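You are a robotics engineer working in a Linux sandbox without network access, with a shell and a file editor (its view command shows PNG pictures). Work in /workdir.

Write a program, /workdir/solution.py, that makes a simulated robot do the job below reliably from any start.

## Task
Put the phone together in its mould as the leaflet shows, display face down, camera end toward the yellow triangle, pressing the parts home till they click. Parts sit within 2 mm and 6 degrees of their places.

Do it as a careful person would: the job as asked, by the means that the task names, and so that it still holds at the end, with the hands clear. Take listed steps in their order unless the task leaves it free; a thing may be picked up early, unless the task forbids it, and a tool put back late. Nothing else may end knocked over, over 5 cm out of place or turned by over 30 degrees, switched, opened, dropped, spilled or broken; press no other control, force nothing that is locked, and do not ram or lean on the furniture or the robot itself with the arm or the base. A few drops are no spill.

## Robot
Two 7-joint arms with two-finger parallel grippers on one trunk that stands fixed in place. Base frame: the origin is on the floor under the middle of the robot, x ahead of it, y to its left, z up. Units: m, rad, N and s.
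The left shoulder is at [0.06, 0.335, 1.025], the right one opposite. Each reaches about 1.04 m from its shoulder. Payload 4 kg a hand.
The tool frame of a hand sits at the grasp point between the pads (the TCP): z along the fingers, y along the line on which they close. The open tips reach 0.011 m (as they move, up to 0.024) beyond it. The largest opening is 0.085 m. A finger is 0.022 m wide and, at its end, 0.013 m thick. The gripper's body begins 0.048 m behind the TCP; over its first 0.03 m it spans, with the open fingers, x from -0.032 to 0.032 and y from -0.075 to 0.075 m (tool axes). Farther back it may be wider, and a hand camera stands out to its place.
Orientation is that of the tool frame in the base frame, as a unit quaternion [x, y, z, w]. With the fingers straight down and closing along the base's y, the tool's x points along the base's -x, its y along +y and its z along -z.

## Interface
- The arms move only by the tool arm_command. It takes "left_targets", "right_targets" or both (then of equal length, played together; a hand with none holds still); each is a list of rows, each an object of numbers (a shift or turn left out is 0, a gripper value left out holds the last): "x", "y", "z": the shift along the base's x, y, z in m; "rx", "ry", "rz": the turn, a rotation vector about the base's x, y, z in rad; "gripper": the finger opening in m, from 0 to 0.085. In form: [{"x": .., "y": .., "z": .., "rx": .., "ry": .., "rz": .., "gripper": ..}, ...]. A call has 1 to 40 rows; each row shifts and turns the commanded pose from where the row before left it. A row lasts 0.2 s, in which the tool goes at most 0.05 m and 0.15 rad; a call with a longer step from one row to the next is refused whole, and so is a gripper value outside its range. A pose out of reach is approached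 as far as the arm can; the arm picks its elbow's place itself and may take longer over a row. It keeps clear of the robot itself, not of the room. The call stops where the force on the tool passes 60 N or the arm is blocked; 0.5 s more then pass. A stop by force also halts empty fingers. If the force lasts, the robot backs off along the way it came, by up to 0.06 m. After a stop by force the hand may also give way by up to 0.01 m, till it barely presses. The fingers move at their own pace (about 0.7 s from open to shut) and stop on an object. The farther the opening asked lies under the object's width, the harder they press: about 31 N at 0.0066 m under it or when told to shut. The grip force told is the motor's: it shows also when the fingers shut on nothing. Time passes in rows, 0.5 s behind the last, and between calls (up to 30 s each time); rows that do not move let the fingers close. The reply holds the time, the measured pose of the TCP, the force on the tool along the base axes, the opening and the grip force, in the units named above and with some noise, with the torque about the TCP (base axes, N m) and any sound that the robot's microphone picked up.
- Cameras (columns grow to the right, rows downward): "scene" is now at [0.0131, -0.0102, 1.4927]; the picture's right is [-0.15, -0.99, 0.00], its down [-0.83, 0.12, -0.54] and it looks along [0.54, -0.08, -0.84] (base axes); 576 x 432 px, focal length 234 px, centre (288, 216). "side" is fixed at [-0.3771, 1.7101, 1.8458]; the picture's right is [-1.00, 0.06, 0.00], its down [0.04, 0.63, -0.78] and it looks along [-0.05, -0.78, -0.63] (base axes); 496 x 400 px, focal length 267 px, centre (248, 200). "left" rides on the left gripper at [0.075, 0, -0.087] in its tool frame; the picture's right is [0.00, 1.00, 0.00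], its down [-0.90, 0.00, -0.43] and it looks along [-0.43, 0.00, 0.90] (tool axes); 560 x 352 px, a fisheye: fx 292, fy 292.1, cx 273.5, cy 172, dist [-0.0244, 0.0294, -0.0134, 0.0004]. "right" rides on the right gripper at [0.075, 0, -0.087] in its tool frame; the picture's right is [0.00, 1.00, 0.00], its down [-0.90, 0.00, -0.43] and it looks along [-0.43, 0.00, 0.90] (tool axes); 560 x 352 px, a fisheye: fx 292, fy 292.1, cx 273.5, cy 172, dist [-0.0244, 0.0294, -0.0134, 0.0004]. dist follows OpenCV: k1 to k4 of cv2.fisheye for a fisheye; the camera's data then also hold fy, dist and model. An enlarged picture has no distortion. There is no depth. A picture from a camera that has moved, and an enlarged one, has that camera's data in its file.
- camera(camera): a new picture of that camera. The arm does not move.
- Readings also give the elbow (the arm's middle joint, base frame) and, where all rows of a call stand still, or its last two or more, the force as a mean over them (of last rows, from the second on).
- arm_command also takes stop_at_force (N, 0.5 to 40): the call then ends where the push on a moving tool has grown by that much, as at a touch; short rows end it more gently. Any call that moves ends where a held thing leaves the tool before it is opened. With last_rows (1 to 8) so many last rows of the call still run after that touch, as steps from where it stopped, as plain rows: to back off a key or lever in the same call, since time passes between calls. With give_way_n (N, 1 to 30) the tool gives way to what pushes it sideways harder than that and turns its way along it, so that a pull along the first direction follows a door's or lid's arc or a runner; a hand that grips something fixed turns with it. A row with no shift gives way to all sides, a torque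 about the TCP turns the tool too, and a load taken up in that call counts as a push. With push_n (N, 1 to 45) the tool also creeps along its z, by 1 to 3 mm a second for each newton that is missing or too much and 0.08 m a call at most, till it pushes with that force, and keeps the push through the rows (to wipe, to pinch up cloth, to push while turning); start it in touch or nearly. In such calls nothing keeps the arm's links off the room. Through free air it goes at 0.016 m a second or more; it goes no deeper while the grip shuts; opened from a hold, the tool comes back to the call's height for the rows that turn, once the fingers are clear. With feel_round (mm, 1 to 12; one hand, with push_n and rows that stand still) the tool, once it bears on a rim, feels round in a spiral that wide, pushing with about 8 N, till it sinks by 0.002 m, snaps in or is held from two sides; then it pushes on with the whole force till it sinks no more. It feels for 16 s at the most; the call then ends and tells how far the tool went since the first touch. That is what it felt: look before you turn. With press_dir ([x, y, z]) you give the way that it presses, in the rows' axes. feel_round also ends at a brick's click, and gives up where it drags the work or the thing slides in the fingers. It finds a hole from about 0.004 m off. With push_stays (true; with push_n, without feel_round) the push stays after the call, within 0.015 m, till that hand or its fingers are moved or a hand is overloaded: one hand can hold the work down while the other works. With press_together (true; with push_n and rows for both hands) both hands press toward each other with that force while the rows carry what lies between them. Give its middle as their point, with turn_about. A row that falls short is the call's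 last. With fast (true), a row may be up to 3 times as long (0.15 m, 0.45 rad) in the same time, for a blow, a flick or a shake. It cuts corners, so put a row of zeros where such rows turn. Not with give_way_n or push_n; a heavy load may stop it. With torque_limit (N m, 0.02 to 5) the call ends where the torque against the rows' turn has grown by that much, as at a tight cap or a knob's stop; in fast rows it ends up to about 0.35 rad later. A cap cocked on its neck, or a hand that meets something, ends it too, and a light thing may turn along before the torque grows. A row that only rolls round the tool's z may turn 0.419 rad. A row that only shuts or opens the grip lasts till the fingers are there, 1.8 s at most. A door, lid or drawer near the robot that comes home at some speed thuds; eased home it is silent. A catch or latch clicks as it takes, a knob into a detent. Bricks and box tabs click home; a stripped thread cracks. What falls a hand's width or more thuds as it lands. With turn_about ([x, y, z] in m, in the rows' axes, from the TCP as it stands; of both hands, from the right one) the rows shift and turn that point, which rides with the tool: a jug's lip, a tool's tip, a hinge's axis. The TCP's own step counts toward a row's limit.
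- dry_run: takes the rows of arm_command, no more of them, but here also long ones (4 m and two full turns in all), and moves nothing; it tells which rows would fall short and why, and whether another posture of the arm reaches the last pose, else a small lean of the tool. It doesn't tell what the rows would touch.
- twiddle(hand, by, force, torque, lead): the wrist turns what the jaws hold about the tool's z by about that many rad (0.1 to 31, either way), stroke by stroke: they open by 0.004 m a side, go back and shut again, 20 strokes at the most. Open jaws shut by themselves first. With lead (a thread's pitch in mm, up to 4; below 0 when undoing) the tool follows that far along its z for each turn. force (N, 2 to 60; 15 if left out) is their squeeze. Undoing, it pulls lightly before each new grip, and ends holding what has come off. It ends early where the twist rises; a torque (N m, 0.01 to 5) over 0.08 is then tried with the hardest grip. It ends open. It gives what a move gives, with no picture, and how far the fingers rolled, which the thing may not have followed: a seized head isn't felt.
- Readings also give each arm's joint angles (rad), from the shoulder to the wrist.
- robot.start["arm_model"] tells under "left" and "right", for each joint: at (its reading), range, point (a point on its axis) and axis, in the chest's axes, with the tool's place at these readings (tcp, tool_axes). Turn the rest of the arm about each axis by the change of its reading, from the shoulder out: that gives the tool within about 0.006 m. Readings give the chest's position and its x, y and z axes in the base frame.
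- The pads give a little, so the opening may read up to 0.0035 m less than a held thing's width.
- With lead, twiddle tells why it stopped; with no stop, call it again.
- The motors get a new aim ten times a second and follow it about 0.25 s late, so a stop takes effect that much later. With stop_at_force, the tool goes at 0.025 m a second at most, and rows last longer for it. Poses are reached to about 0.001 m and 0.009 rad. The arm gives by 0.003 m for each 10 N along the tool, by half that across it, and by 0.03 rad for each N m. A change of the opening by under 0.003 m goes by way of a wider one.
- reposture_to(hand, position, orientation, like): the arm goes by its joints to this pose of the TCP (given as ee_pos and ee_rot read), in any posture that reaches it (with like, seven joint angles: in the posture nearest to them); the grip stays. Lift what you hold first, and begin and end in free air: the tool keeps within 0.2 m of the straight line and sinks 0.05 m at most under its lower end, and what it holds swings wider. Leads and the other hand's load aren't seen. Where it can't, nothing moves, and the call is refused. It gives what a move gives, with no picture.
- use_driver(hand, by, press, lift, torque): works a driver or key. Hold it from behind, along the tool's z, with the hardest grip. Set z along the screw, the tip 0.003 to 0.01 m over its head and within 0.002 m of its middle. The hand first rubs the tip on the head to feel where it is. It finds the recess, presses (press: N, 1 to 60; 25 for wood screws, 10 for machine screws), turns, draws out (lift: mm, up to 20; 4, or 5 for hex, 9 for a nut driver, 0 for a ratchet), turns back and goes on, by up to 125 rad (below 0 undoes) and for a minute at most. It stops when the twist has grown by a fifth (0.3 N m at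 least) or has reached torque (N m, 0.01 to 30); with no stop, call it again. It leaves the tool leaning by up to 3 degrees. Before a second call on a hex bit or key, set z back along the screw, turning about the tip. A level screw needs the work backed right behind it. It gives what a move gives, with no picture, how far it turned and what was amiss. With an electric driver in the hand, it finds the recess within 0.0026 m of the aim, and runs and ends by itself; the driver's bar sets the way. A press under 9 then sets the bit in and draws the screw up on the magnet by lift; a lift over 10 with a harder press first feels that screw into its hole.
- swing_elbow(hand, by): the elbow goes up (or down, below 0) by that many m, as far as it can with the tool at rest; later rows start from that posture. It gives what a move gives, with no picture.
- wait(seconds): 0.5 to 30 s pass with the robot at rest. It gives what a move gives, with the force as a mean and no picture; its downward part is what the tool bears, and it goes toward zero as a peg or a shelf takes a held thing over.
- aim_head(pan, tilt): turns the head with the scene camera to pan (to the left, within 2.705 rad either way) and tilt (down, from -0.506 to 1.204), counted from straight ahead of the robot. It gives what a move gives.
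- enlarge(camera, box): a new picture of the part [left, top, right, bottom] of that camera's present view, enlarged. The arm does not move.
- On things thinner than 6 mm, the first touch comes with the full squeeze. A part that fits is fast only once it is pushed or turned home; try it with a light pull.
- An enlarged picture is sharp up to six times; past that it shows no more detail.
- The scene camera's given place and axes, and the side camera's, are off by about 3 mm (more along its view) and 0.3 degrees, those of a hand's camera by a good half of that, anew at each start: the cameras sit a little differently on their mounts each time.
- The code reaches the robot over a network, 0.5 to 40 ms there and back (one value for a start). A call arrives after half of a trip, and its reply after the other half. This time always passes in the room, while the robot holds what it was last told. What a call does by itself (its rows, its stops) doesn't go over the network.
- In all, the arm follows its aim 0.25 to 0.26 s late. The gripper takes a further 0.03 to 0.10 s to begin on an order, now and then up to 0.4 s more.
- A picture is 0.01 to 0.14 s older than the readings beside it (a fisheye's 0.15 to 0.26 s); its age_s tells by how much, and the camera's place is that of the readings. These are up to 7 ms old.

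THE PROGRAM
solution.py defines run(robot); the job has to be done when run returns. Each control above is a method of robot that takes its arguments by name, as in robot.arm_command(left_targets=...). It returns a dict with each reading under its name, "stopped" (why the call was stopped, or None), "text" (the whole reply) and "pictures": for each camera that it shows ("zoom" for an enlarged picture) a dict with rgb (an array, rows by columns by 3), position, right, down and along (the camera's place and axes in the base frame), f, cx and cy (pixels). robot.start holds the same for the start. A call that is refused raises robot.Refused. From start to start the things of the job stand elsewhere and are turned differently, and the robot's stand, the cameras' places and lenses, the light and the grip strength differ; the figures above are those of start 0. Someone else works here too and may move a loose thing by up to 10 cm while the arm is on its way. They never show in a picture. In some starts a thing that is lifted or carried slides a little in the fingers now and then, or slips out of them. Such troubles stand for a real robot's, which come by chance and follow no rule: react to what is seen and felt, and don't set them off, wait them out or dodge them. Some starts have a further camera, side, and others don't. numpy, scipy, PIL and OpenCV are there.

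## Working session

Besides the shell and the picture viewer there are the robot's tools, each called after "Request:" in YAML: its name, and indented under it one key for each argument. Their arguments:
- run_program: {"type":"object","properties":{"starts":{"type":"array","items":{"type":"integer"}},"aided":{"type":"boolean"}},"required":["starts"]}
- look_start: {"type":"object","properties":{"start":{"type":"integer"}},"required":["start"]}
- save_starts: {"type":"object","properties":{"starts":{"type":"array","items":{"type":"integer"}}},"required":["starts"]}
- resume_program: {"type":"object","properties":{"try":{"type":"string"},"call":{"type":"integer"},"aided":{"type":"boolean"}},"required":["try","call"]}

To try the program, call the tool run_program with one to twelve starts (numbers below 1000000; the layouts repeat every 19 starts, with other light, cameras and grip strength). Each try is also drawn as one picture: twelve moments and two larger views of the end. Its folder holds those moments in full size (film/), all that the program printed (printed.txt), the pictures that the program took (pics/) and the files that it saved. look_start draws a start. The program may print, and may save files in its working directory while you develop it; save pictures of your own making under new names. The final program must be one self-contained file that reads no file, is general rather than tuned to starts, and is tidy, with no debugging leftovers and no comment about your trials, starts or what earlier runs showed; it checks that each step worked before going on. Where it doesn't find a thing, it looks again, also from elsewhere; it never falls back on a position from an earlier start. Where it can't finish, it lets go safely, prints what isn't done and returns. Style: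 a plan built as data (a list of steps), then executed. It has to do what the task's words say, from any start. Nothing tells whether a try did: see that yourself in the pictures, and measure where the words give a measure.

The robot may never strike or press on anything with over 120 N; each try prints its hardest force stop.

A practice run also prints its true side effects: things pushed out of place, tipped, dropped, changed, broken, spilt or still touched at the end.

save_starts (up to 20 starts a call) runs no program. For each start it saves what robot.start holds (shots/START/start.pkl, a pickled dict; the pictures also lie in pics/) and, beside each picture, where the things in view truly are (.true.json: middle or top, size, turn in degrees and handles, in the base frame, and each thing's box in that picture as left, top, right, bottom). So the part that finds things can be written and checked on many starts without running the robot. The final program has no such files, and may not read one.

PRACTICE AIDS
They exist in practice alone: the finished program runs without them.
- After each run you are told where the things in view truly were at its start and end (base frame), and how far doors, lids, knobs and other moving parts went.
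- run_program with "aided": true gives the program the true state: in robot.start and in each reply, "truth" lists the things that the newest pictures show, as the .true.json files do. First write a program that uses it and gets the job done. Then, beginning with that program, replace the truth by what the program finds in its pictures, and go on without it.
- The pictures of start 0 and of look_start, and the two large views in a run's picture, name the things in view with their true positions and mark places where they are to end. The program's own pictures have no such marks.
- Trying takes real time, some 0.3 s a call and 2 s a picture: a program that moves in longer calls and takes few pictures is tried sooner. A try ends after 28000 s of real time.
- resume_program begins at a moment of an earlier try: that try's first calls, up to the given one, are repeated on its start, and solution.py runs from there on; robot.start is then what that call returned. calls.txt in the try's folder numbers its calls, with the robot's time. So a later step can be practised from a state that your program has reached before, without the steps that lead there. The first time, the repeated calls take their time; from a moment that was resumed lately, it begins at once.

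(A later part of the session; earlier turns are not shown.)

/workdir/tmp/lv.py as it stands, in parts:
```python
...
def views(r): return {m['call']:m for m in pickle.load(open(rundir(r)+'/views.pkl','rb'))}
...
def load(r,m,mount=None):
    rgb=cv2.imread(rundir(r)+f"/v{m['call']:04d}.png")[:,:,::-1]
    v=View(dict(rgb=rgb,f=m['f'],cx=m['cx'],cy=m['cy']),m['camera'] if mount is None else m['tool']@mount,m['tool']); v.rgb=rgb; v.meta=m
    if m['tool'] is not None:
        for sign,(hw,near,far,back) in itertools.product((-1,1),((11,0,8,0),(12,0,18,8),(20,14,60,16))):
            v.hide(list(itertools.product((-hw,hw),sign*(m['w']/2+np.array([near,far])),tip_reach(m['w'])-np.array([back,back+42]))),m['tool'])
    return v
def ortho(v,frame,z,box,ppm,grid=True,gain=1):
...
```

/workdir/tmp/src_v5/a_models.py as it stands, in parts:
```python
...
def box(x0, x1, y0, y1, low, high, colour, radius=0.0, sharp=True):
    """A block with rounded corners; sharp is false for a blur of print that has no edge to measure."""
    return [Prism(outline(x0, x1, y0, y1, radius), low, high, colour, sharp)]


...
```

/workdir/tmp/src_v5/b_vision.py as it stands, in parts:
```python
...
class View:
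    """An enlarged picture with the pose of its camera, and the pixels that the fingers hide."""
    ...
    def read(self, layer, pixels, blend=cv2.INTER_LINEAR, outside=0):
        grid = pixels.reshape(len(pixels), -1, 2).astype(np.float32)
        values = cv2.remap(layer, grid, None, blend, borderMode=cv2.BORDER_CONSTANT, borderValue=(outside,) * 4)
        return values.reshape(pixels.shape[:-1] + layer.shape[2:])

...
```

```bash
cd /workdir && sed -n '381,900p' src/d_job.py; cat src/dev.py
```

```text
    def drop_of(self, step):
        """How high over its seat a part has to be let go."""
        tool = self.mould @ pose(*step.seat) @ inverse(self.unrolled(step))
        return max(self.headroom(tool, step.grip.width, step.grip.width + 2), step.catch + 0.6)

    def lay(self, step):
        """Carry the held part over its seat, line it up by sight, lower it and let go."""
        hand, height, spare, clicks = self.hand, 9, 0, self.hand.clicks
        within = 0.45 if step.host == "mould" else 0.22

        def over():
            return raised(self.seat_of(step), height) @ inverse(self.unrolled(step))

        hand.travel(over(), self.level, stride=25)
        for attempt in range(5):
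            view = self.in_hand(step, self.scene(np.add(step.seat, (0, 0, height))))
            self.register(step, view, view.tool @ self.held)
            if attempt and np.abs(hand.miss(over())[0][:2]).max() < within + 0.05 * attempt:
                break
            spare += 0.6 * hand.rubs
            height = self.drop_of(step) + spare
            if not attempt or hand.rubs:
                hand.move(raised(over(), 3 if hand.rubs else 2), stride=4)
            hand.settle(over(), within, max(within / radius_of(SHAPES[step.part]), 0.0035))
            if hand.clicks > clicks:
                break
        hand.grip(step.grip.width + 1.5)
        self.last_seen, self.held = self.seat_of(step), None
        hand.move(raised(hand.tool, 9), stride=3)

    def examine(self, step, loose):
        """Look at a part at its seat; at a loose one, which may be tilted, also from the side. Gives its pose there."""
        hand, shape, around, views = self.hand, SHAPES[step.part], self.scene(step.seat), []
        opening, turn = step.grip.width + 24, bool(step.symmetry)
        above = self.fingers_at(step.grip, height_of(shape) + 14, opening, self.seat_of(step))
        for viewpoint in (self.beside(above, self.seat_of(step), hand.side), above) if loose else (above,):
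            hand.travel(viewpoint, self.mould[2, 3] + 14, opening)
            views.append(hand.look(carry(self.seat_of(step), bounds(shape) + np.sign(bounds(shape)) * (16, 16, 0))))
        frame = self.seat_of(step)
        if loose:
            frame = sweep(views, shape, raised(frame, 1.4), (4, 4, 1.6, 1.4, 1.4, 1.4 * turn), around, 0.8)
        frame = sweep(views, shape, frame, (0.8, 0.8, 0.8, 0.7, 0.7, 0.7 * turn) if loose else (3, 3, 0, 0, 0, 2.1 * turn), around)
        self.register(step, views[-1], frame)
        fit = refine(views, shape, frame, (1, 1, 1, 1, 1, turn) if loose else (1, 1, 0.02, 0.1, 0.1, turn), around)
        if fit.support < 0.4:
            raise Trouble("it does not lie at its seat")
        return inverse(self.seat_of(step)) @ fit.pose

    def centre(self, step, lies):
        """Pinch a part that has missed its seat, which squares it, and shift it over.

        One that hangs on a rib is taken a little beyond the middle, toward its low side, so that it drops in.
        """
        hand, grip, seat = self.hand, step.grip, self.seat_of(step)
        across = np.eye(3)["xy".index(grip.along)]
        along = np.array([1, 1, 0]) - across
        aim = np.append(-0.4 * np.sign(lies[2, :2]) * (np.abs(lies[2, :2]) > 0.06), 0)
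        opening = grip.width + 3 + 2 * abs((lies[:3, 3] - aim) @ across) + PAD_WIDTH * abs(yaw_of(lies))
        target = self.fingers_at(grip, lies[2, 3] + grip.tip, grip.width, seat @ pose(*aim * across + lies[:3, 3] * along))
        target = raised(target, max(self.headroom(target, grip.width, opening), 0))
        hand.travel(raised(target, 10), self.mould[2, 3] + 16, opening)
        hand.feel(raised(target, 1), 4)
        hand.settle(target, 0.25, 0.012)
        hand.grip(grip.width - SQUEEZE / 2)
        shift = seat[:3, :3] @ ((aim - lies[:3, 3]) * along)
        if aim @ along:
            hand.drag(shift)
        elif np.linalg.norm(shift) > 0.3:
            hand.settle(pose(*shift) @ target, 0.22, 0.012)
        hand.grip(grip.width + 1.5)
        hand.move(raised(hand.tool, 9), stride=3)

    def press(self, step, force):
        """Press on a part's seat with the shut fingertips. Gives how proud the part still stands."""
        hand, spot, seat = self.hand, step.press, self.seat_of(step)
        pads = carry(pose(spot.x, spot.y, 0, np.pi / 2 * (spot.along == "y")),
                     at_height(outline(-PAD_DEPTH, PAD_DEPTH, -PAD_WIDTH / 2, PAD_WIDTH / 2), 0))
        top = max(highest(SHAPES[step.part], pads), highest(self.scene(step.seat), pads))
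        target = self.fingers_at(spot, top, 0, seat)
        hand.travel(raised(target, 12), seat[2, 3] + top + 12, 0)
        hand.grip(0)
        if hand.feel(raised(target, 3.2), 4, 3):
            hand.settle(raised(target, 3), 0.6, 0.02)
        hand.bear(force, 6, 1.3)
        proud = hand.tips[2] + GIVE * hand.push - seat[2, 3] - top
        hand.move(raised(hand.tool, 12), stride=3)
        return proud

    def fasten(self, step):
        """Press a part that lies at its seat home, till height, sight and sound agree that it is."""
        for attempt in range(ROUNDS):
            proud = self.press(step, step.force + min(attempt, 2))
            silent = bool(step.catch) and self.hand.clicks <= self.hand.pops
            loose = proud > 0.7 or silent and (attempt < 2 or proud > 0.3)
            lies = self.examine(step, loose)
            shift, turn = np.hypot(*lies[:2, 3]), abs(yaw_of(lies))
            if not loose and shift < 1.3 and turn < 0.075:
                return lies
            if not loose or shift > 0.45 or turn > 0.03 or tilt_of(lies) > 0.06:
                self.centre(step, lies)
        raise Trouble("it does not go home")

    def at_seat(self, step, frame):
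        """Whether a part lies so near its seat that pinching and pressing should bring it home."""
        lies = inverse(self.seat_of(step)) @ frame
        return np.hypot(*lies[:2, 3]) < 3 and lies[2, 3] < 3 and (not step.symmetry or abs(yaw_of(lies)) * radius_of(SHAPES[step.part]) < 2)

    def install(self, step):
        self.last_seen, stuck = None, False
        for hand in self.hands:
            hand.clicks = hand.pops = 0
        for _ in range(TRIES):
            frame = self.find(step)
            try:
                if stuck or not self.at_seat(step, frame):
                    stuck, self.hand.clicks, self.hand.pops = False, 0, 0
                    self.pick(step, frame)
                    self.lay(step)
                stuck = True
                lies = self.fasten(step)
                self.play[step.part] = inverse(self.mould) @ self.seat_of(step) @ pose(*lies[:2, 3], 0, yaw_of(lies)) @ inverse(pose(*step.seat))
                self.built.append(step.part)
                return
            except Trouble as trouble:
                print(f"{step.part}: {trouble}")
                self.let_go()
        raise Trouble(f"the {step.part} could not be put in")


def run(robot):
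    work = Work(robot)
    try:
        work.prepare()
        for step in PLAN:
            work.install(step)
    except (Trouble, robot.Refused) as trouble:
        print(f"Stopped: {trouble}.")
    work.hand.park()
    missing = [step.part for step in PLAN if step.part not in work.built]
    print("Not put in: " + ", ".join(missing) if missing else "The phone is put together.")


# ================= development hooks =================
import pickle, time, os, traceback
np.set_printoptions(precision=2, suppress=True, linewidth=200)
TAIL = 14
DEV = dict(n=0, calls=0, step='', views=[], work=None, truth=None, curve=[])
def _overlay(v, shape, frame, around=(), size=420):
    im = np.ascontiguousarray(v.rgb[:, :, ::-1]).copy(); e = visible_edges(v, shape, frame, around)
    im[v.hidden > 0] = im[v.hidden > 0] * 0.8 + (0, 0, 30)
    k = size / im.shape[0]; im = cv2.resize(im, None, fx=k, fy=k, interpolation=cv2.INTER_AREA)
    if len(e.points):
        seen = inverse(v.camera) @ frame; px, n = edge_pixels(v, e, seen); f, nn, tr = match_edges(v, e, seen, 0.4)
        for p, q, n_, t, cc in zip(px, f, nn, tr, e.contrast):
            ok = abs((p - q) @ n_) < 0.3 and t > 0.15; u = (p + 0.5) * k - 0.5
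            cv2.circle(im, (int(u[0] * 16), int(u[1] * 16)), 8, ((0, 255, 0) if cc.any() else (255, 255, 0)) if ok else (0, 0, 255), -1, cv2.LINE_AA, 4)
    return np.ascontiguousarray(im[::-1, ::-1][:size, :size])
_vinit = View.__init__
def _v(self, picture, camera, tool=None):
    _vinit(self, picture, camera, tool); self.rgb = picture['rgb']; self.call = DEV['calls']
    DEV['views'].append(dict(call=self.call, step=DEV['step'], f=self.f, cx=picture['cx'], cy=picture['cy'], camera=camera, tool=tool,
                             w=DEV['work'].hand.opening, hand=DEV['work'].hand.name, fits=[]))
    self.meta = DEV['views'][-1]; cv2.imwrite(f'v{self.call:04d}.png', self.rgb[:, :, ::-1])
View.__init__ = _v
_refine = refine
def refine(views, shape, frame, slack, around=()):
    fit = _refine(views, shape, frame, slack, around)
    name = next((n for n, s in SHAPES.items() if s is shape), 'phone'); who = traceback.extract_stack()[-2].name
    views[-1].meta['fits'].append((who, name, frame, fit.pose, fit.support))
    im = _overlay(views[-1], shape, fit.pose, around); DEV['n'] += 1
    cv2.putText(im, f"{DEV['n']} c{views[-1].call} {who} {name} {fit.support:.2f}", (3, 14), 0, 0.5, (255, 255, 255), 1, cv2.LINE_AA)
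    cv2.imwrite(f"ov{DEV['n']:03d}.jpg", im)
    w = DEV['work']; ref = w.moulds.get(w.hand.name, np.eye(4)); d = inverse(ref) @ fit.pose; m = inverse(frame) @ fit.pose
    print(f"    ov{DEV['n']} {who} {name} s={fit.support:.2f} at {d[:3,3]} deg {np.degrees(turn_of(d))} moved {m[:3,3]}")
    return fit
_locate = locate
def locate(*a, **k):
    r = _locate(*a, **k); print(f'      score {r[0]:.2f}'); return r
def _where(h):
    w = DEV['work']; ref = w.moulds.get(w.hand.name, np.eye(4))
    return f"tips {carry(inverse(ref), h.tips)} w={h.opening:.1f} gf={h.reading('finger_force')} F={h.reading('ft_force')}"
def _wrap(cls, name, after):
    f = getattr(cls, name)
    def g(self, *a, **k):
        c = DEV['calls']; r = f(self, *a, **k); print(f"  [{DEV['calls']}] {name}({DEV['calls']-c}):", after(self, r, *a, **k)); return r
    setattr(cls, name, g)
Hand._settle = Hand.settle
_wrap(Hand, 'settle', lambda s, r, t, *a, **k: f'{r:.1f} miss {s.miss(t)[0]} {np.round(s.miss(t)[1]*1000)} ' + _where(s))
_wrap(Hand, 'bear', lambda s, r, *a, **k: f'clicks {s.clicks} ' + ' '.join(DEV['curve']) + (DEV['curve'].clear() or ' ') + _where(s))
_wrap(Hand, 'grip', lambda s, r, *a, **k: _where(s))
_wrap(Work, 'measure_mould', lambda s, r, *a: f'{r[:3,3]} {np.degrees(yaw_of(r)):.2f} mount {(inverse(MOUNT)@s.hand.mount)[:3,3]} {turn_of(inverse(MOUNT)@s.hand.mount)*1000}')
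_wrap(Work, 'examine', lambda s, r, *a, **k: f'LIES {r[:3,3]} deg {np.degrees(turn_of(r))}')
_wrap(Work, 'press', lambda s, r, *a, **k: f'PROUD {r:.2f}')
_wrap(Work, 'centre', lambda s, r, *a, **k: 'CENTRED')
_wrap(Hand, 'drag', lambda s, r, *a, **k: _where(s))
_wrap(Work, 'drop_of', lambda s, r, *a: f'{r:.2f}')
_lay = Work.lay
OFFSETS = {}
def _l(self, step):
    off = OFFSETS.pop(step.part, None)
    return _lay(self, step if off is None else step._replace(seat=tuple(np.add(step.seat, (*off, 0)))))
Work.lay = _l
_likeliest = likeliest
_cands = candidates
def candidates(*a, **k):
    r = _cands(*a, **k); DEV.setdefault('sc', []).extend((round(s, 2), tuple(int(v) for v in carry(inverse(DEV['work'].moulds.get(DEV['work'].hand.name, np.eye(4))), f[:3, 3])[:2])) for s, f in r); return r
def likeliest(*a, **k):
    DEV['sc'] = []; t = time.time(); r = _likeliest(*a, **k); print('    likeliest', sorted(DEV['sc'], reverse=True)[:5], f'{time.time()-t:.0f}s'); return r
_tri = triangulate
def triangulate(*a):
    r = _tri(*a); print(f"      tri z {r[0][2,3]-DEV['work'].mould[2,3]:.1f} gap {r[1]:.1f}"); return r
class Spy:
    def __init__(s, r): s._r = r; s.start = r.start; s.Refused = r.Refused
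    def __getattr__(s, n):
        f = getattr(s._r, n)
        def g(**k):
            DEV['calls'] += 1; r = f(**k)
            if r.get('truth'): DEV['truth'] = r['truth']
            extra = [t[:110] for t in r['text'].split('\n') if t and not t.startswith(('time_s', 'left', 'right', 'chest', 'head '))]
            if extra and n != 'enlarge': print(f"  [{DEV['calls']}] {n}", extra)
            if n == 'arm_command' and traceback.extract_stack()[-3].name in ('bear', 'rub'):
                h = DEV['work'].hand; h.readings = r; DEV['curve'].append(f"{h.tips[2]-DEV['work'].moulds.get(h.name, pose(z=757.85))[2,3]:.1f}/{h.push:.0f}")
            return r
        return g
_init = Work.__init__
def _i(self, robot):
    DEV['work'] = self; _init(self, robot)
Work.__init__ = _i
_install = Work.install
def _dump(w):
    return dict(calls=DEV['calls'], moulds=w.moulds, grains=w.grains, play=w.play, hand=w.hand.name, mounts=[h.mount for h in w.hands],
                overviews=[(h.name, p, v.rgb, v.f, v.centre, v.camera, v.tool, v.hidden) for h, p, v in sum(w.overviews.values(), [])])
def _inst(self, step):
    k = PLAN.index(step)
    if k < FIRST: self.built.append(step.part); self.play.setdefault(step.part, np.eye(4)); return
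    if k > LAST: return
    DEV['step'] = step.part; t = time.time(); c = DEV['calls']
    print(f"== {k} {step.part} (call {DEV['calls']})"); pickle.dump(_dump(self), open(f'state{k}.pkl', 'wb'))
    try: return _install(self, step)
    finally:
        print('  TRUTH', [(t['name'], t['centre'], t['yaw'], t['tilt'], t['foot_top_z']) for t in DEV['truth'] or [] if step.part in t['name']])
        print(f"== done {step.part} calls {DEV['calls']-c} real {time.time()-t:.0f}s"); pickle.dump(DEV['views'], open('views.pkl', 'wb'))
        pickle.dump(_dump(self), open(f'state{k+1}.pkl', 'wb'))
Work.install = _inst
if RESUME:
    def _prep(self):
        s = pickle.load(open(RESUME + f'/state{FIRST}.pkl', 'rb')); by = {h.name: h for h in self.hands}
        self.moulds, self.grains, self.play, self.hand = s['moulds'], s['grains'], s['play'], by[s['hand']]; DEV['calls'] = s['calls']
        for h, m in zip(self.hands, s['mounts']): h.mount = m
        for n, p, rgb, f, c, cam, tool, hid in s['overviews']:
            v = View(dict(rgb=rgb, f=f, cx=c[0], cy=c[1]), cam, tool); v.hidden = hid; self.overviews.setdefault(n, []).append((by[n], p, v))
    Work.prepare = _prep
    _hinit = Hand.__init__
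    def _hi(self, robot, name):
        if 'left' not in robot.start.get('pictures', {}) or 'right' not in robot.start['pictures']:
            robot.start['pictures'] = pickle.load(open('/workdir/shots/0/start.pkl', 'rb'))['pictures']
        _hinit(self, robot, name)
    Hand.__init__ = _hi
_run = run
def run(robot):
    import sys, io
    out = sys.stdout; sys.stdout = open('log.txt', 'w', buffering=1)
    try: _run(Spy(robot))
    except Exception: traceback.print_exc(file=sys.stdout)
    finally:
        sys.stdout.close(); sys.stdout = out; pickle.dump(DEV['views'], open('views.pkl', 'wb'))
        L = open('log.txt').read().split('\n')
        print('\n'.join([l[:150] for l in L if l and not l.startswith((' ', '=='))][-TAIL:] + [l for l in L if l.startswith('==')][-1:]))
```

```bash
cd /workdir && ls tmp | head -100 | tr '\n' ' '; echo; ls runs | tail -12; cat tmp/e12.py; cat tmp/lv.py; python3 - <<'E'
import pickle,numpy as np
L=pickle.load(open('tmp/layouts.pkl','rb'))
print(type(L)); k=list(L)[0] if isinstance(L,dict) else 0
print(L[k])
E
```

```text
ba.py chk.py e10.py e11.py e12.py e2.py e3.py e4.py e5.py e6.py e7.py e8.py e9.py flips.py lat.py layouts.pkl leaf.png leaf0.png leaf1.png lg.py lv.py m.png m2.png mont.py moulds.py offs.py og.py ortho.py ov.py ov.txt ov0.png ov12.png ov18.png ov6.png overview.py src_v1 src_v2 src_v3 src_v4 src_v5 sub.py t1.py t2.py t3.py t4.py t5.py t6.py t7.py tv.py 
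033_start0
034_start1
034_start2
035_start15
036_start12
036_start15
037_start0
037_start2
038_start0
038_start2
039_start0
039_start2

def _run(robot):
    w = Work(robot); w.prepare(); S = {s.part: s for s in PLAN}; w.play.update({n: np.eye(4) for n in SEATS})
    truth = lambda name: [(e['centre'], e['foot_top_z'], e['yaw'], e['tilt']) for e in DEV['truth'] or [] if name in e['name']]
    if abs(w.mould[0, 3] - 505) > 20:
        rng = np.random.default_rng(1)
        for step in [S[n] for n in ('selfie camera', 'earpiece', 'wide camera', 'main camera', 'vibration motor', 'charging board', 'loudspeaker', 'port cover', 'lens cover', 'board cover', 'link cable', 'main board')]:
            w.last_seen = None
            try:
                w.pick(step, w.find(step)); h = w.hand; w.held0 = w.held
                goal = w.seat_of(step) @ inverse(w.held); goal[2, 3] = h.tool[2, 3] - 8
                rows = h.rows_to(goal, 25); k = int(rng.integers(0, len(rows)))
                rows = [r if i < k else {**r, 'gripper': (step.grip.width + 4) / 1000} for i, r in enumerate(rows)][:k + 3]
                w.held = None; h.send(rows); p = (h.tool @ w.held0)[:3, 3]
                w.survey([np.append(p[:2], w.mould[2, 3] - 5)]); print('R', step.part, k, DEV['calls'], carry(inverse(w.mould), p), truth(step.part))
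            except Trouble as e: print('T', step.part, e); w.held = None; w.let_go()
        return w.hand.park()
    name = 'main board'; step = S[name]; w.pick(step, w.find(step)); h = w.hand; dest = w.mould @ pose(-150, 42, -13)
    def down(g):
        t = raised(dest, 3) @ inverse(w.held); h.travel(raised(t, 3), w.level, stride=25); h.feel(raised(t, -3), 1.5, 2); h.grip(g.width + 3); w.held = None
        h.move(raised(h.tool, 10), stride=3)
    dest = w.mould @ pose(0, -125, -18); down(step.grip)
    shield, pcb = Grip('y', 27, 3.45, 0.8, 15.7), Grip('x', 0, -1, 0, 54)
    for g, lean, push, squeeze in ((shield, 0, 1.5, 2.5), (shield, 0, 1.5, 4), (shield, 0, 4, 3), (shield, 0, 0, 3), (pcb, 0, 2, 1), (pcb, 0, 2, 1.6), (pcb._replace(y=-6), 0.6, 2, 2.5),
                                   (pcb._replace(y=-6), 0.6, 5, 4), (Grip('y', 10, 0, 0, 24.6), 0, 2, 2.5), (Grip('y', 10, 0, 0, 24.6), 0, 2, 4), (Grip('y', -20, 0, 0, 24.6), 0, 2, 1.5)):
        w.last_seen = dest; dest = w.inspect(step, dest, WOOD); d = inverse(w.mould) @ dest
        t = upright(dest @ pose(g.x, g.y, g.tip + 11 * np.sin(lean), h.side * np.pi / 2 * (g.along == 'y')) @ rigid(turn=(lean, 0, 0)), g.width + 4)
        h.move(raised(t, 20), g.width + 4); h.feel(raised(t, 2), 4); h._settle(raised(t, 1 if push else 0.4), 0.4, 0.012)
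        if push: h.bear(push, 4, 1.1)
        z0 = h.tips[2] - dest[2, 3]; h.send([as_row(opening=g.width - squeeze)]); h.rest()
        s = f"R {g.along}{g.width} lean {lean} push {push} sq {squeeze}: z0 {z0:.2f} -> {h.tips[2]-dest[2,3]:.2f} w {h.opening:.1f} gf {h.reading('finger_force')} F {h.push:.1f}"
        w.held = inverse(h.tool) @ dest
        try:
            h.move(raised(h.tool, 5), stride=2); h.move(raised(h.tool, 15), stride=5); h.look(carry(dest, bounds(SHAPES[name]) + (0, 0, 18)))
            print(s, f"| up w {h.opening:.1f} gf {h.reading('finger_force')}", [t[1:] for t in truth(name)])
            if truth(name) and truth(name)[0][1][0] > 0.745: down(g)
        except Trouble as e:
            print(s, '|', e); h.move(raised(h.tool, 15), stride=5)
        w.held = None
    w.hand.park()
TAIL = 24
import sys,pickle,glob,time
exec(''.join(open(f'/workdir/src/{n}.py').read() for n in ('a_models','b_vision','c_arm','d_job')))
np.set_printoptions(precision=2,suppress=True,linewidth=200)
_t=open('/workdir/tmp/tv.py').read(); exec(_t[_t.index('def overlay'):_t.index('ALIAS')])
def rundir(r): return glob.glob(f'/workdir/runs/{int(r):03d}_*')[0]
def views(r): return {m['call']:m for m in pickle.load(open(rundir(r)+'/views.pkl','rb'))}
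def state(r,k): return pickle.load(open(rundir(r)+f'/state{k}.pkl','rb'))
def load(r,m,mount=None):
    rgb=cv2.imread(rundir(r)+f"/v{m['call']:04d}.png")[:,:,::-1]
    v=View(dict(rgb=rgb,f=m['f'],cx=m['cx'],cy=m['cy']),m['camera'] if mount is None else m['tool']@mount,m['tool']); v.rgb=rgb; v.meta=m
    if m['tool'] is not None:
        for sign,(hw,near,far,back) in itertools.product((-1,1),((11,0,8,0),(12,0,18,8),(20,14,60,16))):
            v.hide(list(itertools.product((-hw,hw),sign*(m['w']/2+np.array([near,far])),tip_reach(m['w'])-np.array([back,back+42]))),m['tool'])
    return v
def ortho(v,frame,z,box,ppm,grid=True,gain=1):
    xs=np.arange(box[0],box[1],1/ppm); ys=np.arange(box[3],box[2],-1/ppm)
    P=np.stack(np.broadcast_arrays(xs[None],ys[:,None],z),-1); px=v.project(P,frame).astype(np.float32)
    im=cv2.remap(np.ascontiguousarray(v.rgb[:,:,::-1]),px,None,cv2.INTER_CUBIC); im=np.clip(im*float(gain),0,255).astype(np.uint8)
    if grid:
        for x in range(int(np.ceil(box[0])),int(box[1])+1):
            u=int(round((x-box[0])*ppm)); cv2.line(im,(u,0),(u,10 if x%5==0 else 4),(0,255,255))
            if x%5==0: cv2.putText(im,str(x),(u-8,22),0,0.4,(0,255,255))
        for y in range(int(np.ceil(box[2])),int(box[3])+1):
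            u=int(round((box[3]-y)*ppm)); cv2.line(im,(0,u),(10 if y%5==0 else 4,u),(0,255,255))
            if y%5==0: cv2.putText(im,str(y),(12,u+4),0,0.4,(0,255,255))
    return im
<class 'dict'>
(array([[ 6.12323400e-17,  1.00000000e+00,  0.00000000e+00,
         5.07253709e+02],
       [-1.00000000e+00,  6.12323400e-17,  0.00000000e+00,
        -1.27462912e+01],
       [ 0.00000000e+00,  0.00000000e+00,  1.00000000e+00,
         7.58000000e+02],
       [ 0.00000000e+00,  0.00000000e+00,  0.00000000e+00,
         1.00000000e+00]]), {'cleaned display': {'name': 'cleaned display', 'centre': [0.438, 0.174, 0.754], 'size': [0.06, 0.128, 0.002], 'yaw': -89.0, 'tilt': 0, 'foot_top_z': [0.753, 0.755], 'box': [256, -20, 319, 93]}, 'earpiece': {'name': 'earpiece', 'centre': [0.421, -0.223, 0.755], 'size': [0.015, 0.01, 0.004], 'yaw': -89.0, 'tilt': 0, 'foot_top_z': [0.753, 0.757], 'box': [9, 56, 20, 67]}, 'selfie camera': {'name': 'selfie camera', 'centre': [0.469, -0.222, 0.755], 'size': [0.01, 0.01, 0.005], 'yaw': -89.0, 'tilt': 0, 'foot_top_z': [0.753, 0.758], 'box': [15, 87, 23, 97]}, 'vibration motor': {'name': 'vibration motor', 'centre': [0.517, -0.221, 0.755], 'size': [0.009, 0.009, 0.004], 'yaw': -89.0, 'tilt': 0, 'foot_top_z': [0.753, 0.757], 'box': [22, 119, 28, 125]}, 'middle frame': {'name': 'middle frame', 'centre': [0.439, 0.084, 0.755], 'size': [0.06, 0.128, 0.003], 'yaw': -89.0, 'tilt': 0, 'foot_top_z': [0.753, 0.756], 'box': [166, -19, 238, 96]}, 'main board': {'name': 'main board', 'centre': [0.548, 0.175, 0.754], 'size': [0.054, 0.025, 0.002], 'yaw': -89.0, 'tilt': 0, 'foot_top_z': [0.753, 0.755], 'box': [263, 119, 310, 140]}, 'board cover': {'name': 'board cover', 'centre': [0.549, 0.085, 0.754], 'size': [0.023, 0.016, 0.003], 'yaw': -89.0, 'tilt': 0, 'foot_top_z':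 [0.753, 0.756], 'box': [200, 125, 221, 139]}, 'small battery': {'name': 'small battery', 'centre': [0.622, 0.176, 0.755], 'size': [0.044, 0.06, 0.005], 'yaw': -89.0, 'tilt': 0, 'foot_top_z': [0.753, 0.757], 'box': [268, 164, 303, 207]}, 'link cable': {'name': 'link cable', 'centre': [0.623, 0.086, 0.755], 'size': [0.011, 0.075, 0.003], 'yaw': -89.0, 'tilt': 0, 'foot_top_z': [0.753, 0.756], 'box': [208, 159, 223, 212]}, 'phone back': {'name': 'phone back', 'centre': [0.463, -0.132, 0.756], 'size': [0.06, 0.128, 0.007], 'yaw': -89.0, 'tilt': 0, 'foot_top_z': [0.753, 0.76], 'box': [23, 21, 95, 129]}, 'charging board': {'name': 'charging board', 'centre': [0.583, -0.116, 0.755], 'size': [0.017, 0.022, 0.004], 'yaw': -89.0, 'tilt': 0, 'foot_top_z': [0.753, 0.757], 'box': [75, 152, 88, 167]}, 'main camera': {'name': 'main camera', 'centre': [0.584, -0.174, 0.755], 'size': [0.013, 0.013, 0.005], 'yaw': -89.0, 'tilt': 0, 'foot_top_z': [0.753, 0.758], 'box': [50, 156, 59, 166]}, 'wide camera': {'name': 'wide camera', 'centre': [0.585, -0.232, 0.755], 'size': [0.01, 0.01, 0.004], 'yaw': -89.0, 'tilt': 0, 'foot_top_z': [0.753, 0.757], 'box': [28, 159, 35, 166]}, 'loudspeaker': {'name': 'loudspeaker', 'centre': [0.647, -0.115, 0.755], 'size': [0.018, 0.022, 0.005], 'yaw': -89.0, 'tilt': 0, 'foot_top_z': [0.753, 0.758], 'box': [85, 192, 99, 206]}, 'port cover': {'name': 'port cover', 'centre': [0.648, -0.173, 0.755], 'size': [0.016, 0.013, 0.004], 'yaw': -89.0, 'tilt': 0, 'foot_top_z': [0.753, 0.757], 'box': [61, 193, 71, 202]}, 'lens cover': {'name': 'lens cover', 'centre': [0.649, -0.231, 0.754], 'size': [0.031, 0.018, 0.003], 'yaw': -89.0, 'tilt': 0, 'foot_top_z': [0.753, 0.756], 'box': [36, 192, 50, 203]}})
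```

View /workdir/start0/pics/000_scene.png

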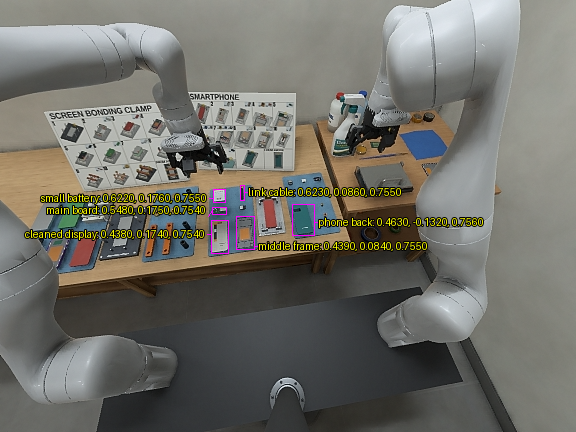

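```bash
cd /workdir && python3 - <<'E'
import pickle,numpy as np,cv2
L=pickle.load(open('tmp/layouts.pkl','rb'))
ims=[]
for k in sorted(L)[:19]:
    M,T=L[k]; im=np.full((380,560,3),255,np.uint8); I=np.linalg.inv(M)
    def px(p): return (int(280+p[0]),int(210-p[1]))
    cv2.rectangle(im,px((-49.5,93)),px((49.5,-85)),(128,128,128),1)
    for n,t in T.items():
        c=I@np.append(np.array(t['centre'])*1000,1); yaw=t['yaw']-np.degrees(np.arctan2(M[1,0],M[0,0]))
        pts=cv2.boxPoints(((c[0],c[1]),(t['size'][0]*1000,t['size'][1]*1000),yaw))
        cv2.polylines(im,[np.array([px(p) for p in pts])],True,(200,0,0),1); cv2.putText(im,n.split()[-1][:4]+n[:1],px(c[:2]),0,0.4,(0,0,200))
    cv2.putText(im,f"{k} {M[0,3]:.0f},{M[1,3]:.0f} {np.degrees(np.arctan2(M[1,0],M[0,0])):.0f}",(3,14),0,0.5,(0,0,0)); ims.append(im)
ims=ims[:12]
cv2.imwrite('tmp/m.png',np.vstack([np.hstack(ims[i:i+3]) for i in range(0,12,3)]))
E
```

```text
(no output)
```

View /workdir/tmp/m.png

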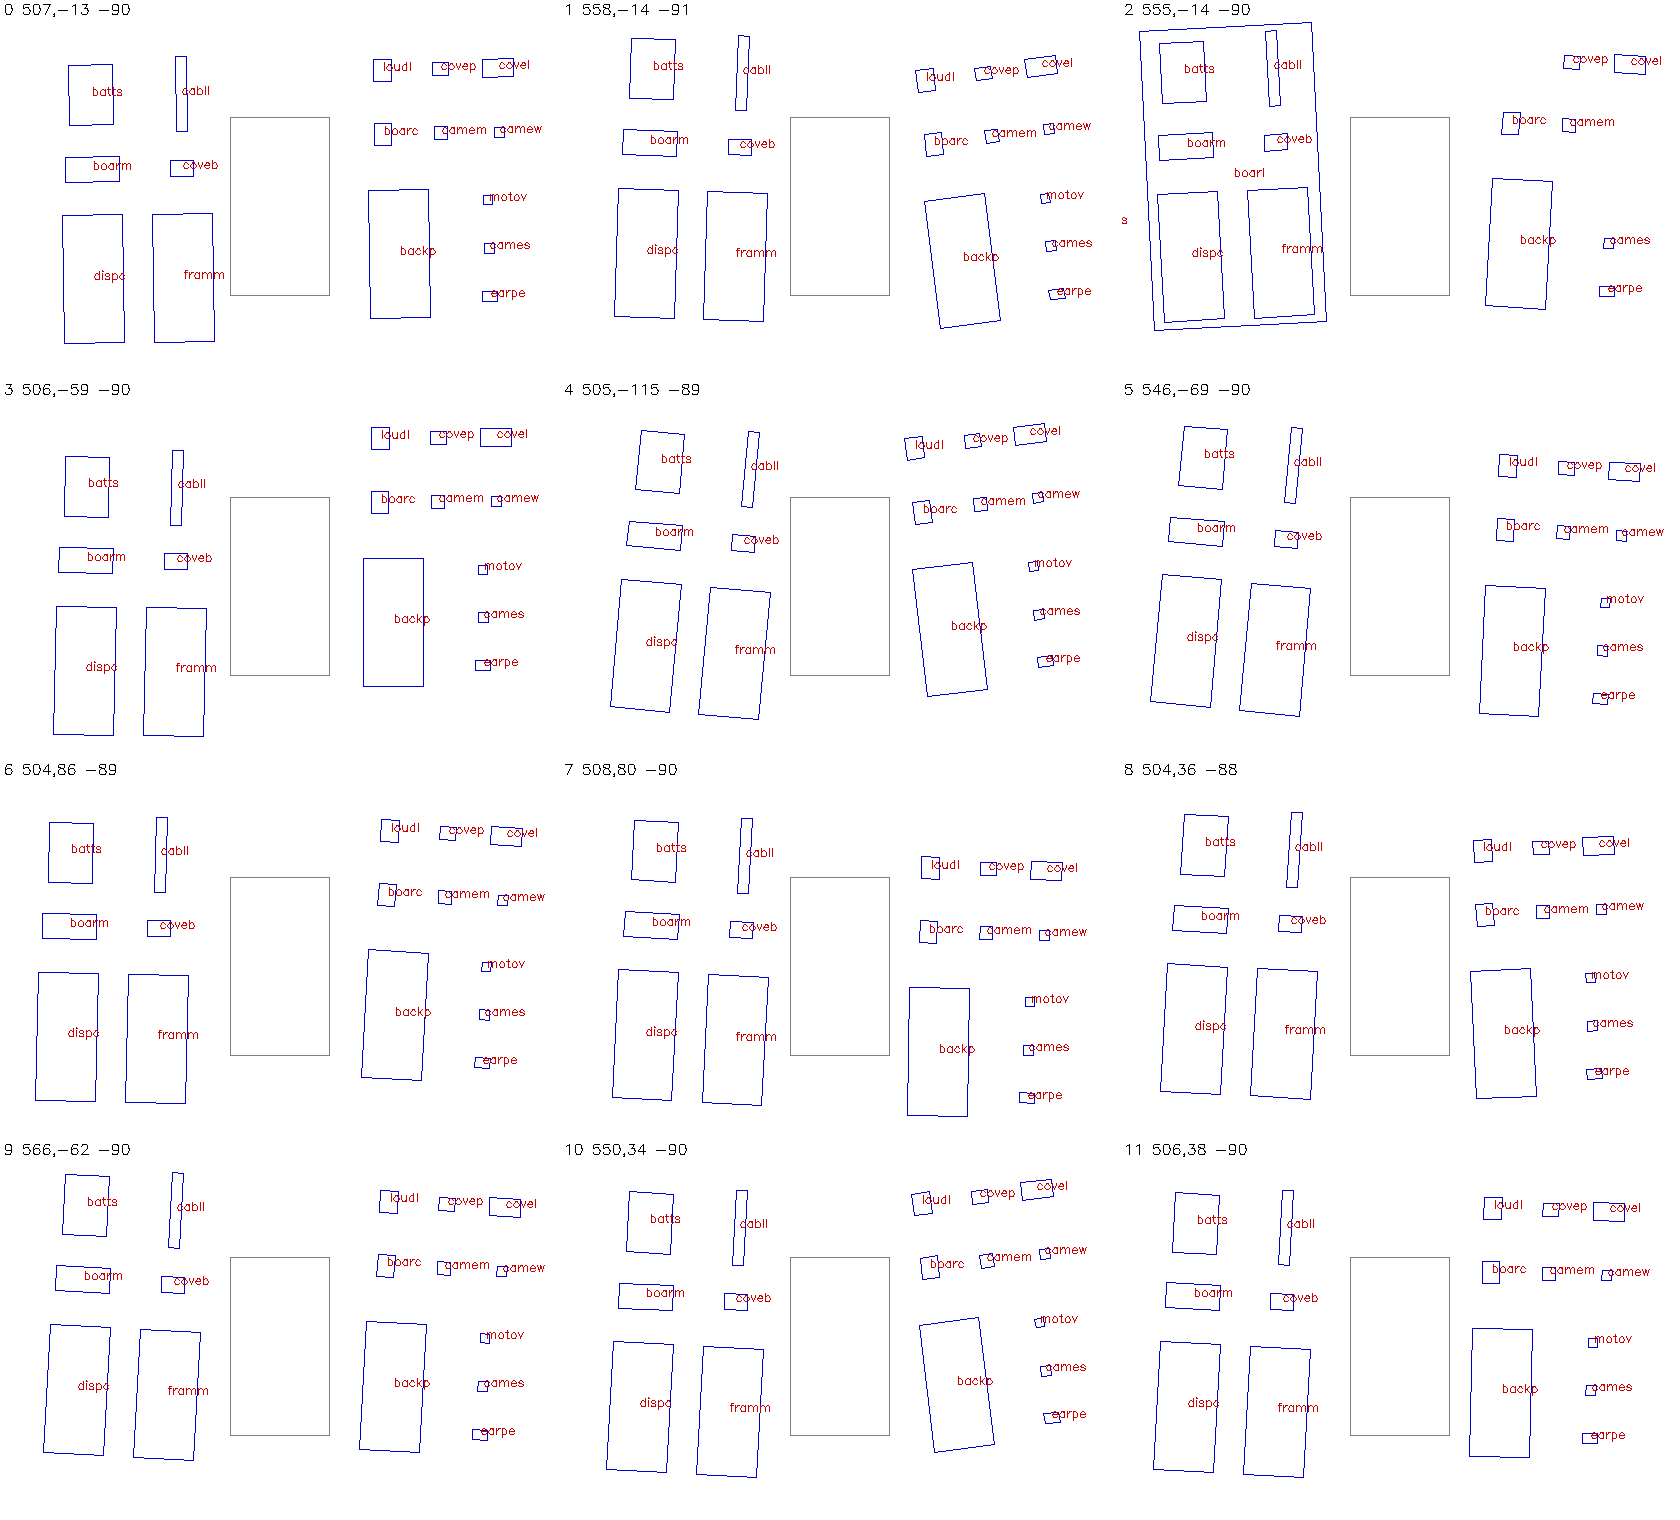

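```bash
cd /workdir && rm -f tmp/m.png && python3 - <<'E'
exec(open('tmp/lv.py').read())
import glob
for d in ('036_start15','039_start2'):
    V=pickle.load(open(f'runs/{d}/views.pkl','rb'))
    print(d,[(m['call'],m['step'][:5],m['hand'][0]) for m in V if m['tool'] is not None and m['w']>80][:60])
E
grep -n "^R\|^T" runs/039_start2/log.txt | head -20
```

```text
036_start15 [(7, '', 'l'), (23, '', 'l'), (27, '', 'l'), (31, '', 'l'), (34, '', 'l'), (37, '', 'l'), (40, '', 'l'), (43, '', 'l'), (46, '', 'l'), (51, '', 'r'), (67, '', 'r'), (71, '', 'r'), (75, '', 'r'), (78, '', 'r'), (81, '', 'r'), (84, '', 'r'), (87, '', 'r'), (90, '', 'r'), (140, 'displ', 'l'), (167, 'middl', 'l'), (234, 'middl', 'l'), (972, 'batte', 'l'), (1058, 'link ', 'l'), (1078, 'link ', 'l'), (1105, 'link ', 'l'), (1125, 'link ', 'l'), (1148, 'link ', 'l'), (1171, 'link ', 'l')]
039_start2 [(7, '', 'l'), (22, '', 'l'), (26, '', 'l'), (30, '', 'l'), (33, '', 'l'), (36, '', 'l'), (39, '', 'l'), (42, '', 'l'), (45, '', 'l'), (50, '', 'r'), (64, '', 'r'), (68, '', 'r'), (72, '', 'r'), (75, '', 'r'), (78, '', 'r'), (81, '', 'r'), (84, '', 'r'), (87, '', 'r'), (108, '', 'r'), (129, '', 'r'), (151, '', 'r'), (174, '', 'r'), (193, '', 'r'), (215, '', 'r'), (248, '', 'r'), (267, '', 'r'), (288, '', 'l'), (308, '', 'l'), (330, '', 'l')]
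54:R selfie camera 4 108 [59.48 37.62 18.8 ] [([0.559, -0.117, 0.75], [0.745, 0.755], 85.0, 90)]
67:R earpiece 5 129 [41.41 28.98 17.14] [([0.545, -0.114, 0.762], [0.76, 0.764], -94.0, 0)]
80:R wide camera 7 151 [-4.95 40.14 16.21] [([0.603, -0.096, 0.747], [0.745, 0.749], -89.0, 0)]
93:R main camera 7 174 [-18.08  38.76  15.61] [([0.597, -0.011, 0.76], [0.758, 0.763], -90.0, 0)]
106:R vibration motor 0 193 [138.97  -7.53  20.4 ] [([0.568, -0.198, 0.747], [0.745, 0.749], -82.0, 0)]
119:R charging board 1 215 [52.53  8.96 18.6 ] [([0.622, -0.117, 0.747], [0.745, 0.749], -95.0, 0)]
130:T loudspeaker the fingers did not close on it
143:R port cover 9 248 [  8.95 -54.02  15.57] [([0.551, -0.049, 0.749], [0.747, 0.751], -119.0, 0)]
156:R lens cover 10 267 [-13.02  40.16  18.7 ] [([0.598, 0.002, 0.762], [0.751, 0.773], -87.0, 37)]
169:R board cover 1 288 [-31.68  48.97  21.22] [([0.617, 0.085, 0.746], [0.745, 0.748], -91.0, 0)]
182:R link cable 2 308 [-52.41  59.12  20.9 ] [([0.661, 0.083, 0.748], [0.745, 0.751], -88.0, 2)]
195:R main board 7 330 [-0.86 37.02 18.2 ] [([0.591, 0.041, 0.748], [0.745, 0.751], -131.0, 3)]
```

```bash
cd /workdir && rm -f tmp/m.png && python3 - <<'E'
exec(open('tmp/lv.py').read())
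def ld(d,call):
    m={m['call']:m for m in pickle.load(open(f'runs/{d}/views.pkl','rb'))}[call]
    rgb=cv2.imread(f'runs/{d}/v{call:04d}.png')[:,:,::-1]
    v=View(dict(rgb=rgb,f=m['f'],cx=m['cx'],cy=m['cy']),m['camera'],m['tool']); v.rgb=rgb; return v
s=pickle.load(open('runs/036_start15/state3.pkl','rb')); M=s['moulds']['left']
ims=[]
def g(v,M,box,ppm=3):
    im=ortho(v,M,-5,box,ppm,False)
    for x in range(-300,300,20):
        u=int((x-box[0])*ppm); cv2.line(im,(u,0),(u,8),(0,255,255)); cv2.putText(im,str(x),(u-12,20),0,0.35,(0,255,255))
    for y in range(-300,300,20):
        u=int((box[3]-y)*ppm); cv2.line(im,(0,u),(8,u),(0,255,255)); cv2.putText(im,str(y),(10,u+4),0,0.35,(0,255,255))
    return im
ims.append(g(ld('036_start15',972),M,(-260,-10,-90,180)))
ims.append(g(ld('039_start2',215),ld and pickle.load(open('runs/034_start2/state3.pkl','rb'))['moulds']['right'],(-10,240,-110,160)))
cv2.imwrite('tmp/m.png',np.hstack(ims))
E
```

```text
(no output)
```

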